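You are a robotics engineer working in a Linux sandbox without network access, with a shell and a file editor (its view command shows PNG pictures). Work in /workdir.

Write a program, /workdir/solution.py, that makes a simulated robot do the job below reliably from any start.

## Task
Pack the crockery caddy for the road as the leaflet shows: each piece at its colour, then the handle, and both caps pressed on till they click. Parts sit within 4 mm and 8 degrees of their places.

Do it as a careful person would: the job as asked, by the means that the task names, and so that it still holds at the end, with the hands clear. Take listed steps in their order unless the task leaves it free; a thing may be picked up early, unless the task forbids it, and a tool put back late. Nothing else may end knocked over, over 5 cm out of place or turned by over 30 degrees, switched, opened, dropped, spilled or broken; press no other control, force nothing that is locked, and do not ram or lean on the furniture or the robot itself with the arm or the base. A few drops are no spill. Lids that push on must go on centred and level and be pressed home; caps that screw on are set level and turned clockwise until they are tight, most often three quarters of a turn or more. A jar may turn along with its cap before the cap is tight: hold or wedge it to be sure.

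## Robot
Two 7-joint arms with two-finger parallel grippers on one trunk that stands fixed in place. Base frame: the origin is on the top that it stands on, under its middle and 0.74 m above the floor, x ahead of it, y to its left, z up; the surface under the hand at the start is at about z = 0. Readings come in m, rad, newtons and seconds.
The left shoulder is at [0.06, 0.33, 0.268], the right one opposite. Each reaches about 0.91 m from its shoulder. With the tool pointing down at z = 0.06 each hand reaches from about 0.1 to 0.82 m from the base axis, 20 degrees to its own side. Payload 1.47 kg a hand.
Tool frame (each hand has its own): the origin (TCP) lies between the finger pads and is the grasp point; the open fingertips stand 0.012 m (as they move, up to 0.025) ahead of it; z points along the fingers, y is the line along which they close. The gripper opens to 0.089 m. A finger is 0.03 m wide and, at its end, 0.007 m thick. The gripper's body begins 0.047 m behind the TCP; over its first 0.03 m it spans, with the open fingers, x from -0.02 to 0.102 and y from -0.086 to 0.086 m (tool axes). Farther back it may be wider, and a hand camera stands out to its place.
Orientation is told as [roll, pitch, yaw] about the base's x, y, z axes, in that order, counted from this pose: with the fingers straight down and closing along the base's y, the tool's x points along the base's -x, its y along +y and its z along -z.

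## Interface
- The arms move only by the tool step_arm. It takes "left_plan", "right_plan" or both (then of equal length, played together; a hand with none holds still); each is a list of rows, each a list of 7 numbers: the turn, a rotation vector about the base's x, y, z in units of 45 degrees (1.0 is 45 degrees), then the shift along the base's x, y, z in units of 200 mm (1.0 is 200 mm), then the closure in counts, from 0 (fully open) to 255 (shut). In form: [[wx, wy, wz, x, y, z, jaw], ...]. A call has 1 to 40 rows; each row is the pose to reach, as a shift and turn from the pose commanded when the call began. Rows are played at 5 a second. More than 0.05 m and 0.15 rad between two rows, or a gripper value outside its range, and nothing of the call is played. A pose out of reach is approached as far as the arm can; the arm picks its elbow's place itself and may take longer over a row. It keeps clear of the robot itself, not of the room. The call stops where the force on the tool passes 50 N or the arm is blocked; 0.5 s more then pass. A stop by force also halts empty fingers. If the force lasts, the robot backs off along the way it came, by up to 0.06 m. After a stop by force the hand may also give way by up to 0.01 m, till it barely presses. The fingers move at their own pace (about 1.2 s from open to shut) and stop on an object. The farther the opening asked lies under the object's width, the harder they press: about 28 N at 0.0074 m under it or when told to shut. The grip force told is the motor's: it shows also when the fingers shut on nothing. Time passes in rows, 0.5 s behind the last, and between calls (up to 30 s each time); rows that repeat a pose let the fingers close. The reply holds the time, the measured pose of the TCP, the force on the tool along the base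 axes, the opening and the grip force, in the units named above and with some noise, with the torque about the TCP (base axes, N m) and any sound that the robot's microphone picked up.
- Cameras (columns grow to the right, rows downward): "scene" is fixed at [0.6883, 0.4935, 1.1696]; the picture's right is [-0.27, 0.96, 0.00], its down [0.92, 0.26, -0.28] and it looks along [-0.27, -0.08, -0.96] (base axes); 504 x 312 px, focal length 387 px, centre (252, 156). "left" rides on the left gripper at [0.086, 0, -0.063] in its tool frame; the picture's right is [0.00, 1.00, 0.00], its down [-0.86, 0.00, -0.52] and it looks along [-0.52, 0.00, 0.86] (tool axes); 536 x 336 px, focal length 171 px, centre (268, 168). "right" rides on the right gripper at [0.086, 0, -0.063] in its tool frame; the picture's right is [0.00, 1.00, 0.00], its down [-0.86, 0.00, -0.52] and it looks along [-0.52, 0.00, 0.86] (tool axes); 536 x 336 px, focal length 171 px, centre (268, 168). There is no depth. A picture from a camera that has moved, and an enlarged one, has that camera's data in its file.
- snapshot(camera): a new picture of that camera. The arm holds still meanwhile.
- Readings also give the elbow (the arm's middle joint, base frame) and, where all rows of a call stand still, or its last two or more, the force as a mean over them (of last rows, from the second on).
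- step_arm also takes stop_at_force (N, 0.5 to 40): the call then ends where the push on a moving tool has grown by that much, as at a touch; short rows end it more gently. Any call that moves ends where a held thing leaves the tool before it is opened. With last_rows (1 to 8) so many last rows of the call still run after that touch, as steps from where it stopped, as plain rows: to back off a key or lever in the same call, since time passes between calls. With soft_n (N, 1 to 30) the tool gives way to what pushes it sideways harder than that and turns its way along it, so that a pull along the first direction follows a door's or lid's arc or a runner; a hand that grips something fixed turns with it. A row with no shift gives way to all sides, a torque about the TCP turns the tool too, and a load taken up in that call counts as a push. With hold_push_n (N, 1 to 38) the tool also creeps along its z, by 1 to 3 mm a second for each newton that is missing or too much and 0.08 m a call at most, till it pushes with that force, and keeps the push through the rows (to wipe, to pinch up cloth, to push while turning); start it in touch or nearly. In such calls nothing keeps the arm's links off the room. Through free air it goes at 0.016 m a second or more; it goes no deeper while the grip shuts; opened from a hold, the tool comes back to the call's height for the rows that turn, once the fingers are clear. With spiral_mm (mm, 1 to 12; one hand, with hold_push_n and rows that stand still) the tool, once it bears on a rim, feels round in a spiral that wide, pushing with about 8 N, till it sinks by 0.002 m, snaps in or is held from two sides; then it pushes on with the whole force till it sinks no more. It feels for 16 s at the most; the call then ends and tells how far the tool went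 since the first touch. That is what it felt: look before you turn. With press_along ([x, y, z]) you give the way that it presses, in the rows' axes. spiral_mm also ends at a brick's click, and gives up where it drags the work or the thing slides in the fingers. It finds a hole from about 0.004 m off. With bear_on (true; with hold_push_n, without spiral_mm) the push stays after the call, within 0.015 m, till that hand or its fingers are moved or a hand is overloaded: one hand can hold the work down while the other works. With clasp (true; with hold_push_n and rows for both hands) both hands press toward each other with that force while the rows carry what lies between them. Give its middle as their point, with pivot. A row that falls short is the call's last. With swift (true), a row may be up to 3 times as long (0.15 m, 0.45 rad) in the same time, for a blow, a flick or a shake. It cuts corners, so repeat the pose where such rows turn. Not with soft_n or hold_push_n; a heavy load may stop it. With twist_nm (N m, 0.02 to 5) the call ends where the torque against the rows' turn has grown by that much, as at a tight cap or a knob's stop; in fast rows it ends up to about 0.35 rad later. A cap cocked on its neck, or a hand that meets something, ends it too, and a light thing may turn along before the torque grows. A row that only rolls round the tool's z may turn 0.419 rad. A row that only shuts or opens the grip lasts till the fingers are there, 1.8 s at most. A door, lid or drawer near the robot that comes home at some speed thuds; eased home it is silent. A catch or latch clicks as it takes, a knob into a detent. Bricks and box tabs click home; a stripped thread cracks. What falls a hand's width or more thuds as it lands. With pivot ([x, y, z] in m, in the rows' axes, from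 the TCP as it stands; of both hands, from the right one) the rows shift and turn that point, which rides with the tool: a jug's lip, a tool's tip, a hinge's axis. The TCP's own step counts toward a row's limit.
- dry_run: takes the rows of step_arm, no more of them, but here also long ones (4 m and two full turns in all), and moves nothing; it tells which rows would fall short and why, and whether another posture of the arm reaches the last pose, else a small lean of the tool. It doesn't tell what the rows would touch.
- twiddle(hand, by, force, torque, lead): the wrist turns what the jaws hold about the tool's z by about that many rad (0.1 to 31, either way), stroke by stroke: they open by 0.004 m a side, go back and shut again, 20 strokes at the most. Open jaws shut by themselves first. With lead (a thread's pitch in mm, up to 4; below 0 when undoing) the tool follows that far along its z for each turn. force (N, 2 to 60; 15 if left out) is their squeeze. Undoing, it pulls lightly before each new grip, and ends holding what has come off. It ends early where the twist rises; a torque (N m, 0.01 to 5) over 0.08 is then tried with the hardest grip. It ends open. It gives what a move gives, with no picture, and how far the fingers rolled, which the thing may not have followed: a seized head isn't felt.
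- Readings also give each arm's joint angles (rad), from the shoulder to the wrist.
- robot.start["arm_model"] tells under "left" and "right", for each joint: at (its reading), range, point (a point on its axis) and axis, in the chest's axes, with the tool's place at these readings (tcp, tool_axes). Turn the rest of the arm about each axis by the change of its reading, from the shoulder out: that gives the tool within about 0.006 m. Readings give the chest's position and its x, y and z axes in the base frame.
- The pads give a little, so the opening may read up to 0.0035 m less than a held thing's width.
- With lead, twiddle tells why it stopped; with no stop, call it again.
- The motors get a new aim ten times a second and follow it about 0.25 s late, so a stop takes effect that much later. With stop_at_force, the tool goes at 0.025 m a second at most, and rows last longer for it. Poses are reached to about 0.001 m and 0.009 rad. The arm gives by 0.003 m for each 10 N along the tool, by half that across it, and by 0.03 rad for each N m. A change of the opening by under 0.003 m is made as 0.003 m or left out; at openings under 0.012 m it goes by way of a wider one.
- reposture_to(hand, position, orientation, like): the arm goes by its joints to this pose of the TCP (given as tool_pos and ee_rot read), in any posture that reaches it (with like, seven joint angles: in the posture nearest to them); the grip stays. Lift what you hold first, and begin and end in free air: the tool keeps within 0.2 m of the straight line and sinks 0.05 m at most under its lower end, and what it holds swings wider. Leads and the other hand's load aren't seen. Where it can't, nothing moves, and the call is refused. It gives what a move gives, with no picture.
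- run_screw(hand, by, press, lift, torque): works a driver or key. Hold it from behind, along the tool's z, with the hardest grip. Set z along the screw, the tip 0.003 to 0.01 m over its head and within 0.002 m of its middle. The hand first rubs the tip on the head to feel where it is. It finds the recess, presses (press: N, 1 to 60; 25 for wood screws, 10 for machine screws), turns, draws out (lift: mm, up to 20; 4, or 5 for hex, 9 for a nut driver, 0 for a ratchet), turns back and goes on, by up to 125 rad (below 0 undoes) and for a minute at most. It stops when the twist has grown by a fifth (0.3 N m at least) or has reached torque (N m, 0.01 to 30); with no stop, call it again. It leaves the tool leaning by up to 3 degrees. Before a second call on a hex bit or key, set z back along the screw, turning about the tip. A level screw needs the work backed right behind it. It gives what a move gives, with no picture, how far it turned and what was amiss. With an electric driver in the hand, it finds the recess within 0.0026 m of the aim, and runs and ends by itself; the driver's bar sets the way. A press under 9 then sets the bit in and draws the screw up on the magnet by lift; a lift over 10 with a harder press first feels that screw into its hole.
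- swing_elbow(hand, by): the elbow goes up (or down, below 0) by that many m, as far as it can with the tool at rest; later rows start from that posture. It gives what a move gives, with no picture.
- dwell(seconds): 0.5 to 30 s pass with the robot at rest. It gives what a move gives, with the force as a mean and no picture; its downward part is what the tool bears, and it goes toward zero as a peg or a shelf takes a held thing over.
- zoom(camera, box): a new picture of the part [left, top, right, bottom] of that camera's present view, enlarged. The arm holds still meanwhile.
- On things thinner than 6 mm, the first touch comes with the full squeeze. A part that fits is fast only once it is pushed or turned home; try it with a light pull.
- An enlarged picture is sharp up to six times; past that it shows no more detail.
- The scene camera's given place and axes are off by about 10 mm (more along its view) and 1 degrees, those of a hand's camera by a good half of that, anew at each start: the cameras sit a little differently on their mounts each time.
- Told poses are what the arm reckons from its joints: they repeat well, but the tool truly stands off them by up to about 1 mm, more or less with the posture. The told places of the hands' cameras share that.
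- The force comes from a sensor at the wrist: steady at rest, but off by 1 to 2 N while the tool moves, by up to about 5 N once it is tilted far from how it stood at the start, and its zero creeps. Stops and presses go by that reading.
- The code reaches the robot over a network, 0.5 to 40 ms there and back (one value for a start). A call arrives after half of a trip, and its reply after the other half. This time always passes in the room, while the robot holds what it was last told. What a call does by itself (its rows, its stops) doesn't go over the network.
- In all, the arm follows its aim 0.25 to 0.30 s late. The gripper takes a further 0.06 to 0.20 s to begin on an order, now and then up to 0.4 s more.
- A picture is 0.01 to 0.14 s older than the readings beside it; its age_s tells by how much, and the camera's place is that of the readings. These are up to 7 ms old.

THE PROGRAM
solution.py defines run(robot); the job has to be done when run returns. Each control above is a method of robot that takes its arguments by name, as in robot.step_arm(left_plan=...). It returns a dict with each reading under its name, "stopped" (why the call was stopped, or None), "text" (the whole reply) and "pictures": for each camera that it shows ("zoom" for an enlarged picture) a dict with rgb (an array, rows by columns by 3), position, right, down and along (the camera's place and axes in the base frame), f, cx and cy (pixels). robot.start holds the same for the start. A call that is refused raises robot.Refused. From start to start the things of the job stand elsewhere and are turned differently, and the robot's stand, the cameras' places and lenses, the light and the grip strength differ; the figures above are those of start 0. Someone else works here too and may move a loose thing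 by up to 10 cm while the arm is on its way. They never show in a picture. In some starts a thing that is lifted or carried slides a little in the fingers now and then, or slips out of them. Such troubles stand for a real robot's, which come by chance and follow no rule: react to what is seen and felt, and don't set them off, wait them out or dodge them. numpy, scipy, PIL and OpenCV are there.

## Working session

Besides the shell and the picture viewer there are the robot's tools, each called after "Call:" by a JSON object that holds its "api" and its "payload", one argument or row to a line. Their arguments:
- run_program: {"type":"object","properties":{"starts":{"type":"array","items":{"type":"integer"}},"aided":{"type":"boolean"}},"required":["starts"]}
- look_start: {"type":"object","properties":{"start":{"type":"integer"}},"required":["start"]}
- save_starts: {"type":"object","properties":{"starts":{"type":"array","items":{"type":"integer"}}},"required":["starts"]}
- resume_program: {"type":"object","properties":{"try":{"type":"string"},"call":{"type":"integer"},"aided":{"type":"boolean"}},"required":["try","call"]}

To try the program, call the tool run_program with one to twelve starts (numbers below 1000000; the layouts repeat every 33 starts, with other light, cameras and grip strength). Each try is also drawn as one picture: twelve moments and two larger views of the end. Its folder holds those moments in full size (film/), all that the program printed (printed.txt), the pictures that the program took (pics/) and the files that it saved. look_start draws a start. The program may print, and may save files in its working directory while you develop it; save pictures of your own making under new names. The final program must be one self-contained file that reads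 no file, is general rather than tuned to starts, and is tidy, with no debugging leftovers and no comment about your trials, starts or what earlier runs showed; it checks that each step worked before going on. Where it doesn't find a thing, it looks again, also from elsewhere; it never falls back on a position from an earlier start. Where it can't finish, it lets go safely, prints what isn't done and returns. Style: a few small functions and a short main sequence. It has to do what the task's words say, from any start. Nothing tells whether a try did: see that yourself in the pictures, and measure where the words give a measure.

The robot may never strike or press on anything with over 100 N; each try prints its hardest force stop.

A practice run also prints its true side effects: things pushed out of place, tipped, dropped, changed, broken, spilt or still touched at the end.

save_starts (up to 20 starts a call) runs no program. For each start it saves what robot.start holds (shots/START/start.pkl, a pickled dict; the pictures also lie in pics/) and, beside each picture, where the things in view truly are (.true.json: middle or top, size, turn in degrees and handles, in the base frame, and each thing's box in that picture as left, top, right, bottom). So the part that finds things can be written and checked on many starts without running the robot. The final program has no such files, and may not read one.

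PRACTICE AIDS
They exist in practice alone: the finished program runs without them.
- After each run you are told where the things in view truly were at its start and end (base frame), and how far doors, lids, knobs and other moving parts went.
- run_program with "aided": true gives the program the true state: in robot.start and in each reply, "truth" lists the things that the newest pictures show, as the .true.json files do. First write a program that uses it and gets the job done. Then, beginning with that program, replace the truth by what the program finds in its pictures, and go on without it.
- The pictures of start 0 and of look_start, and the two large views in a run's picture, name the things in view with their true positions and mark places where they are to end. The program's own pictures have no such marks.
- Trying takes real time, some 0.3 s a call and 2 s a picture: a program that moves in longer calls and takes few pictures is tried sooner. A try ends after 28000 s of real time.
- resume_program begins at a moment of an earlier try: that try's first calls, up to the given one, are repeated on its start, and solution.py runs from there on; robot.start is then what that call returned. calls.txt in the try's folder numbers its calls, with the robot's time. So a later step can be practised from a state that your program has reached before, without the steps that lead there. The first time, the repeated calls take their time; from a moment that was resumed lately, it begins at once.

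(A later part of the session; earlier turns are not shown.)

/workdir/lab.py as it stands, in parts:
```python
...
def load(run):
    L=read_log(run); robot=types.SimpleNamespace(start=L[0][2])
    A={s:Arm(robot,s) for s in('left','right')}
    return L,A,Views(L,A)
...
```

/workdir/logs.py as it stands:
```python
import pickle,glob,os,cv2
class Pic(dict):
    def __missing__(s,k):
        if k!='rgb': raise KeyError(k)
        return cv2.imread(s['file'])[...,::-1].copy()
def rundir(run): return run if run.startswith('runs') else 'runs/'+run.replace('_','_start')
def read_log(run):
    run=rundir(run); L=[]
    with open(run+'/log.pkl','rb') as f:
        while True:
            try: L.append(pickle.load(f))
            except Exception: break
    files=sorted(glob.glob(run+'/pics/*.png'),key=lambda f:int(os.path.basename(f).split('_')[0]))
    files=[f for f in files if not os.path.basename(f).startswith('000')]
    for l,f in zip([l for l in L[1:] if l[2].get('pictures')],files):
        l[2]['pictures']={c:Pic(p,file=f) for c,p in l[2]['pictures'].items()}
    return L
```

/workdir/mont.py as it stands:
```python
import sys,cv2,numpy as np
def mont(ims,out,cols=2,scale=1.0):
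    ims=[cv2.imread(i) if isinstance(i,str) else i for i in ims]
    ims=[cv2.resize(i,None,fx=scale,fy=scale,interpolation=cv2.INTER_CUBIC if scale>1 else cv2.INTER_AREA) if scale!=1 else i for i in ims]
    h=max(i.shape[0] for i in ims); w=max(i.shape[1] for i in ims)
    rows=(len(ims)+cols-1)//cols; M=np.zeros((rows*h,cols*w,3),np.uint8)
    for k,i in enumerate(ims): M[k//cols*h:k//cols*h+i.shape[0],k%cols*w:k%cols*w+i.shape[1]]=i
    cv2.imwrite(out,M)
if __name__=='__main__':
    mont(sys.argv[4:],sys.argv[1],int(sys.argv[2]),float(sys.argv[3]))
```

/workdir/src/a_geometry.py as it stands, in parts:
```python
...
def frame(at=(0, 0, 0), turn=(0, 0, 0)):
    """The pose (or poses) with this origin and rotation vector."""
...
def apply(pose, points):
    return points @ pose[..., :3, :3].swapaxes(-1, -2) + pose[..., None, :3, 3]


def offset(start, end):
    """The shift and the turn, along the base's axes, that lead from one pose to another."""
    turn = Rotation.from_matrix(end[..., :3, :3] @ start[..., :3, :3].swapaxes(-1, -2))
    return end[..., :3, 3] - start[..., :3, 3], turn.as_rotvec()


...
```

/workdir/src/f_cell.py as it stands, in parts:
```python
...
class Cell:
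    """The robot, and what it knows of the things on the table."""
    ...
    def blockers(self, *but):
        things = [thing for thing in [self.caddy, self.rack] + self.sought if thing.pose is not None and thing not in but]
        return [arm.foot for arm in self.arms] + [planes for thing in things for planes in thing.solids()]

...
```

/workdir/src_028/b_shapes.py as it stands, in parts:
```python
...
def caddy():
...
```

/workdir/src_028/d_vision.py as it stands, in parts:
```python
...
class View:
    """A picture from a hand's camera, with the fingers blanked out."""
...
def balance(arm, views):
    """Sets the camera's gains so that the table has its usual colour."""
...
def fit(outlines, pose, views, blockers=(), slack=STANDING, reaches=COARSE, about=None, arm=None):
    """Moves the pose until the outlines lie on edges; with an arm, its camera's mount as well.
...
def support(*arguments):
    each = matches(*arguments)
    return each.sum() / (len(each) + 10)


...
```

View /workdir/v/a.png

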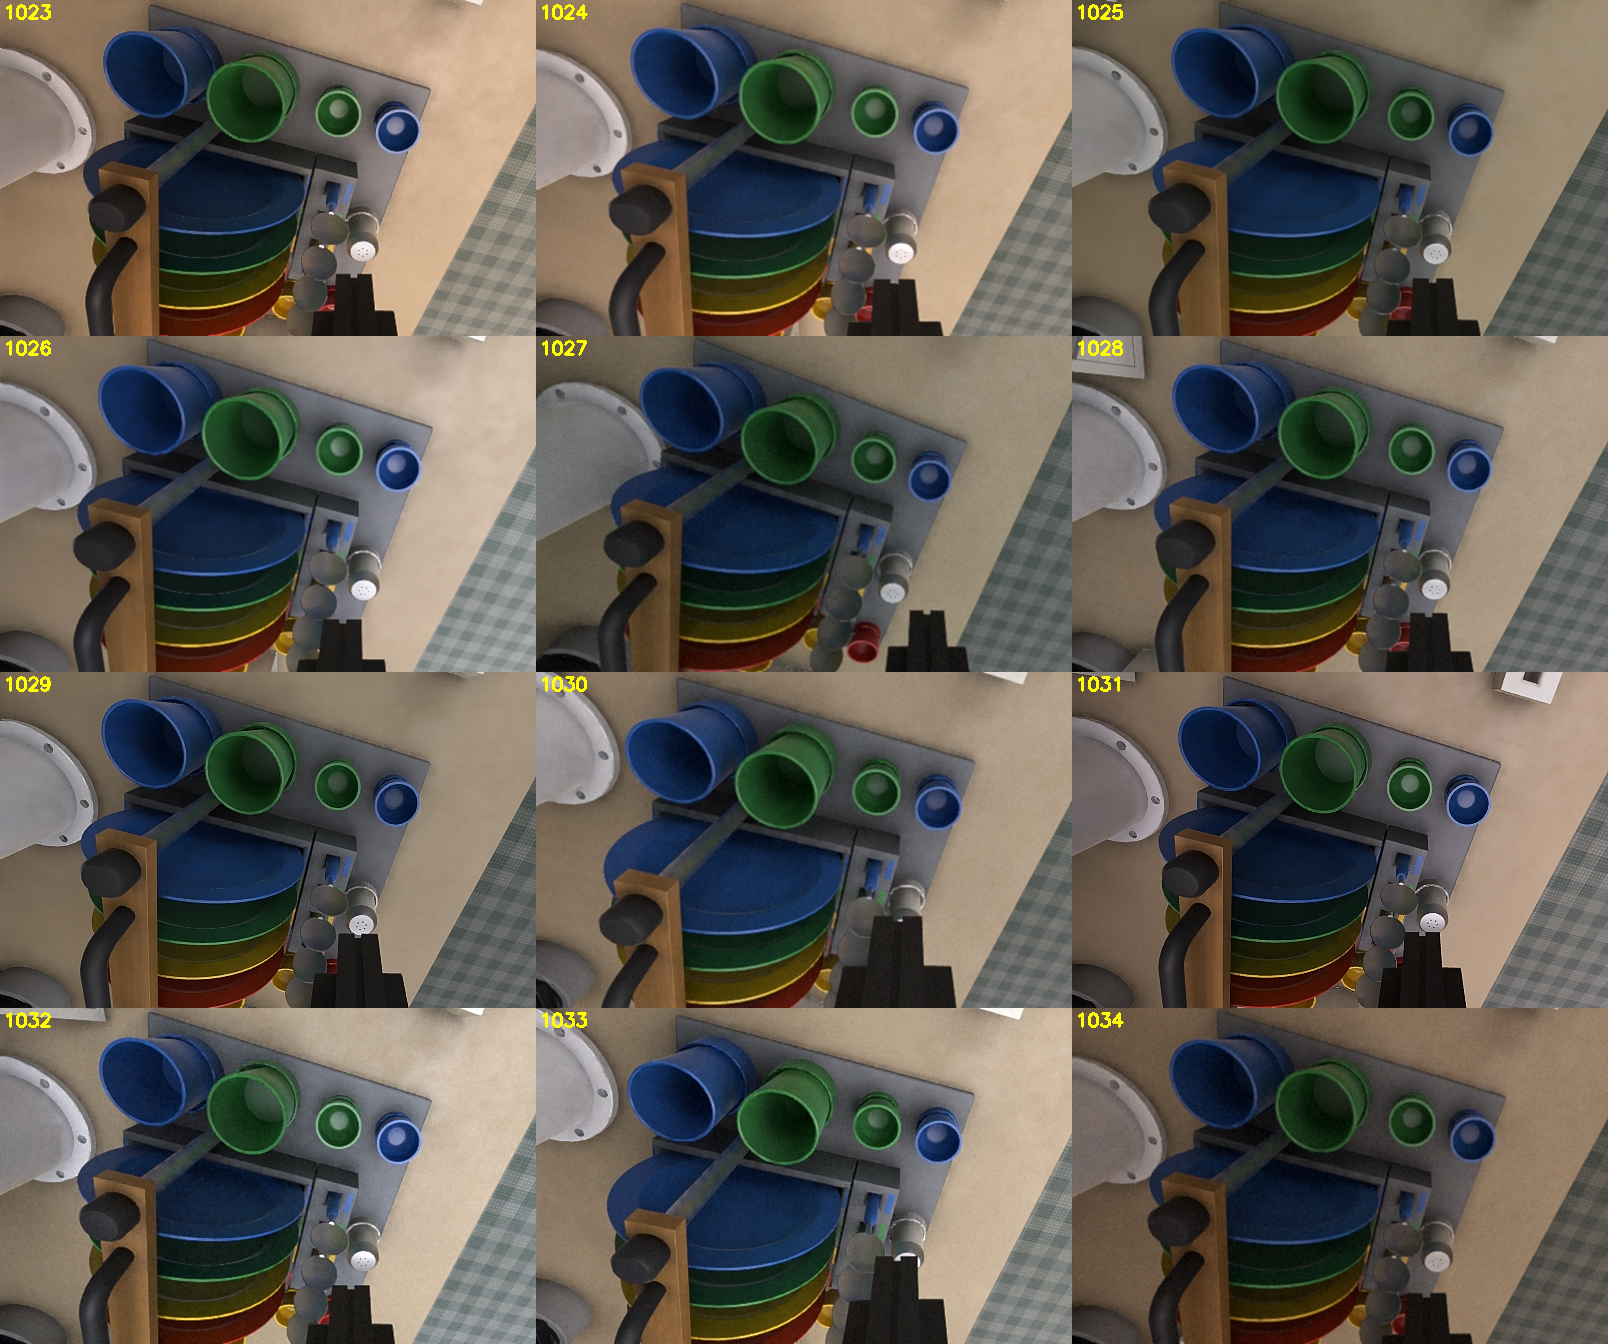

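View /workdir/v/b.png

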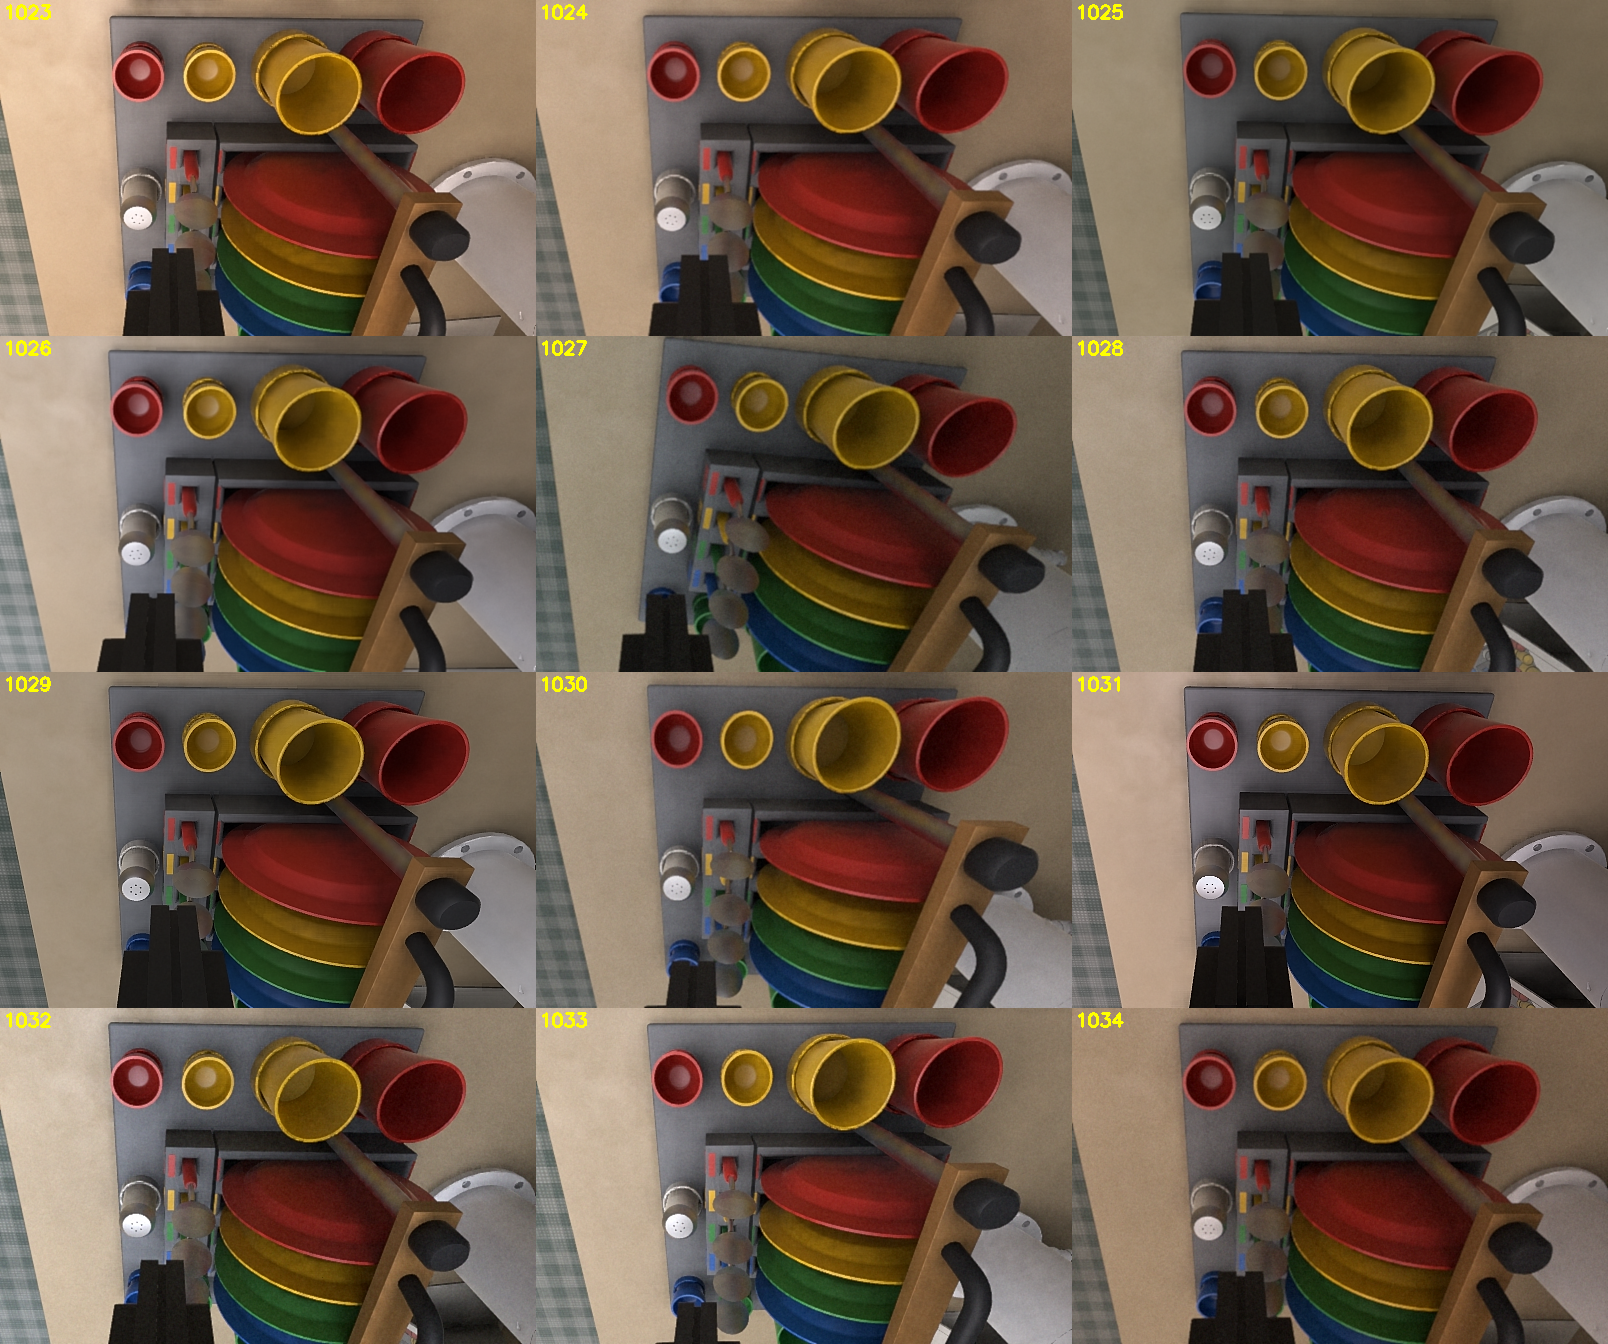

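```bash
cd /workdir; cat runs/028_start1026/pics/962_left.json | head -c 700; echo; cat > measure.py <<'E'
"""Measures the end state of final-build runs from their last inspection's pictures."""
from lab import *
import lab; lab.note=lambda *a:None
S=pickle.load(open('shots/0/start.pkl','rb'))
CAM=np.eye(4); a=np.arctan2(.52,.86); CAM[:3,:3]=np.transpose([(0,1,0),(-np.cos(a),0,-np.sin(a)),(-np.sin(a),0,np.cos(a))]); CAM[:3,3]=(.086,0,-.063)
def views_of(d,arm,n=3):
    fs=sorted(glob.glob(d+'/pics/*.png'),key=lambda f:int(os.path.basename(f).split('_')[0]))
    wide=[i for i,f in enumerate(fs) if 'zoom' not in f]; out=[]
    for f in fs[wide[-n]:]:
        j=json.load(open(f[:-4]+'.json')); j=j.get('camera_data',j)
        p=dict(j,rgb=cv2.imread(f)[...,::-1].copy())
        T=np.eye(4); T[:3,:3]=np.transpose([p['right'],p['down'],p['along']]); T[:3,3]=p['position']
        arm.pose,arm.width=T@inv(CAM),0.001
        out.append(View(p,arm,'zoom' not in f))
    return out
for d in sorted(glob.glob(f'runs/{sys.argv[1]}_start*')):
    c=Cell(types.SimpleNamespace(start=S)); arm=c.arms[1]; V=views_of(d,arm); balance(arm,V)
    best=None
    for x,y,t in [(.268,.3,0),(.268,.25,0),(.231,.29,-.07)]:
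        c.caddy.pose=frame((x,y,0),(0,0,t)); arm.mount=np.eye(4)
        for p in c.parts: p.pose=c.caddy.pose@p.seat
        pose=fit(c.caddy.shape.outlines,c.caddy.pose,V,c.blockers(c.caddy),arm=arm); s=support(c.caddy.shape.outlines,pose,V,c.blockers(c.caddy))
        if best is None or s>best[0]: best=s,pose,arm.mount
    _,c.caddy.pose,arm.mount=best
    for p in c.parts: p.pose=c.caddy.pose@p.seat
    row=[]
    for p in c.plates+[c.salt,c.handle]+c.caps:
        sl=(.005,.005,.004,1e-5,.15,.15) if p in c.plates else (.005,.005,.005,.1,.1,.1 if p is c.handle else 1e-5)
        seen=fit(p.shape.outlines,p.pose,V,c.blockers(p),sl)
        ax=0 if p in c.plates else 2
        ang=np.degrees(norm(offset(seen,p.pose)[1]) if p is c.handle else np.arccos(min(1,seen[:3,ax]@p.pose[:3,ax])))
        off=apply(seen-p.pose,p.shape.middle)[0]*1000
        row.append('%s %.1fmm%s %.1f° s%.1f'%(''.join(w[0] for w in p.name.split()),norm(off),'(z%+.1f)'%off[2] if p in c.caps else '',ang,support(p.shape.outlines,seen,V,c.blockers(p))))
    print(d[-4:],'%.2f'%best[0],' | '.join(row),flush=True)
E
OMP_NUM_THREADS=1 python measure.py 028
```

```text
{"position": [0.3563, 0.504, 0.3623], "right": [0.9626, 0.2709, -0.0003], "down": [0.2313, -0.8213, 0.5215], "along": [0.141, -0.502, -0.8533], "f": 170.9, "cx": 268.0, "cy": 168.0, "age_s": 0.042}
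1023 0.71 rp 0.8mm 0.9° s0.7 | yp 1.6mm 0.5° s0.7 | gp 1.1mm 1.8° s0.7 | bp 1.9mm 0.4° s0.8 | sp 0.9mm 0.6° s0.7 | h 2.2mm 1.3° s0.6 | rc 1.1mm(z+0.4) 0.8° s0.8 | lc 1.7mm(z+0.6) 0.9° s0.8
1024 0.73 rp 0.6mm 0.3° s0.7 | yp 2.2mm 0.5° s0.7 | gp 1.6mm 2.3° s0.6 | bp 1.9mm 0.6° s0.8 | sp 1.5mm 2.6° s0.7 | h 3.6mm 0.1° s0.6 | rc 1.9mm(z+0.9) 1.5° s0.8 | lc 2.1mm(z+0.2) 0.6° s0.7
1025 0.77 rp 1.6mm 0.3° s0.7 | yp 2.1mm 0.5° s0.8 | gp 2.7mm 2.3° s0.7 | bp 2.7mm 0.4° s0.8 | sp 0.5mm 0.9° s0.7 | h 3.0mm 1.9° s0.6 | rc 1.4mm(z+0.7) 1.5° s0.8 | lc 1.5mm(z+0.3) 1.2° s0.8
1026 0.70 rp 0.8mm 1.0° s0.7 | yp 1.7mm 1.4° s0.7 | gp 2.5mm 1.3° s0.6 | bp 2.3mm 1.2° s0.8 | sp 1.8mm 3.6° s0.6 | h 2.0mm 1.5° s0.5 | rc 1.6mm(z+1.0) 1.5° s0.8 | lc 1.6mm(z+0.6) 0.7° s0.8
1027 0.71 rp 1.7mm 0.0° s0.7 | yp 1.7mm 0.2° s0.7 | gp 0.8mm 1.5° s0.7 | bp 1.9mm 0.2° s0.7 | sp 0.6mm 1.4° s0.7 | h 0.9mm 0.5° s0.6 | rc 0.7mm(z-0.1) 0.4° s0.8 | lc 0.6mm(z+0.3) 0.4° s0.8
1028 0.73 rp 0.8mm 0.3° s0.7 | yp 1.9mm 0.4° s0.8 | gp 0.6mm 1.8° s0.7 | bp 1.9mm 0.4° s0.8 | sp 1.0mm 0.7° s0.7 | h 1.0mm 0.7° s0.6 | rc 1.4mm(z+0.7) 1.1° s0.8 | lc 1.5mm(z-0.0) 0.5° s0.7
1029 0.81 rp 1.0mm 0.4° s0.7 | yp 1.5mm 0.3° s0.8 | gp 0.8mm 1.0° s0.8 | bp 1.9mm 0.1° s0.8 | sp 0.6mm 0.5° s0.7 | h 1.6mm 1.4° s0.7 | rc 0.8mm(z+0.6) 1.1° s0.9 | lc 1.0mm(z+0.3) 1.1° s0.8
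1030 0.72 rp 0.9mm 0.5° s0.8 | yp 1.4mm 0.1° s0.7 | gp 1.2mm 0.1° s0.7 | bp 2.2mm 0.4° s0.8 | sp 2.1mm 2.0° s0.7 | h 2.2mm 1.6° s0.6 | rc 1.5mm(z+0.2) 1.0° s0.8 | lc 1.0mm(z+0.2) 1.1° s0.8
1031 0.72 rp 1.4mm 0.3° s0.7 | yp 1.7mm 0.5° s0.8 | gp 1.3mm 1.4° s0.7 | bp 2.3mm 0.3° s0.9 | sp 1.3mm 1.4° s0.7 | h 1.2mm 1.1° s0.6 | rc 1.9mm(z+1.5) 1.3° s0.9 | lc 2.0mm(z+0.6) 1.0° s0.8
1032 0.70 rp 0.9mm 0.4° s0.7 | yp 2.4mm 0.7° s0.7 | gp 2.7mm 1.5° s0.6 | bp 1.4mm 0.6° s0.8 | sp 0.7mm 0.1° s0.7 | h 3.9mm 2.1° s0.6 | rc 2.1mm(z+1.5) 1.2° s0.8 | lc 2.2mm(z+0.9) 0.8° s0.8
1033 0.77 rp 0.8mm 0.3° s0.8 | yp 0.8mm 0.6° s0.8 | gp 1.0mm 0.4° s0.8 | bp 2.4mm 0.3° s0.8 | sp 1.6mm 3.2° s0.6 | h 2.5mm 0.7° s0.6 | rc 1.1mm(z+0.7) 1.8° s0.7 | lc 0.8mm(z+0.5) 0.9° s0.8
1034 0.74 rp 1.1mm 0.7° s0.7 | yp 1.4mm 1.0° s0.7 | gp 1.4mm 2.1° s0.6 | bp 1.0mm 0.9° s0.8 | sp 0.5mm 0.9° s0.7 | h 0.8mm 0.6° s0.6 | rc 0.7mm(z+0.1) 1.5° s0.8 | lc 1.1mm(z+0.2) 0.5° s0.8
```

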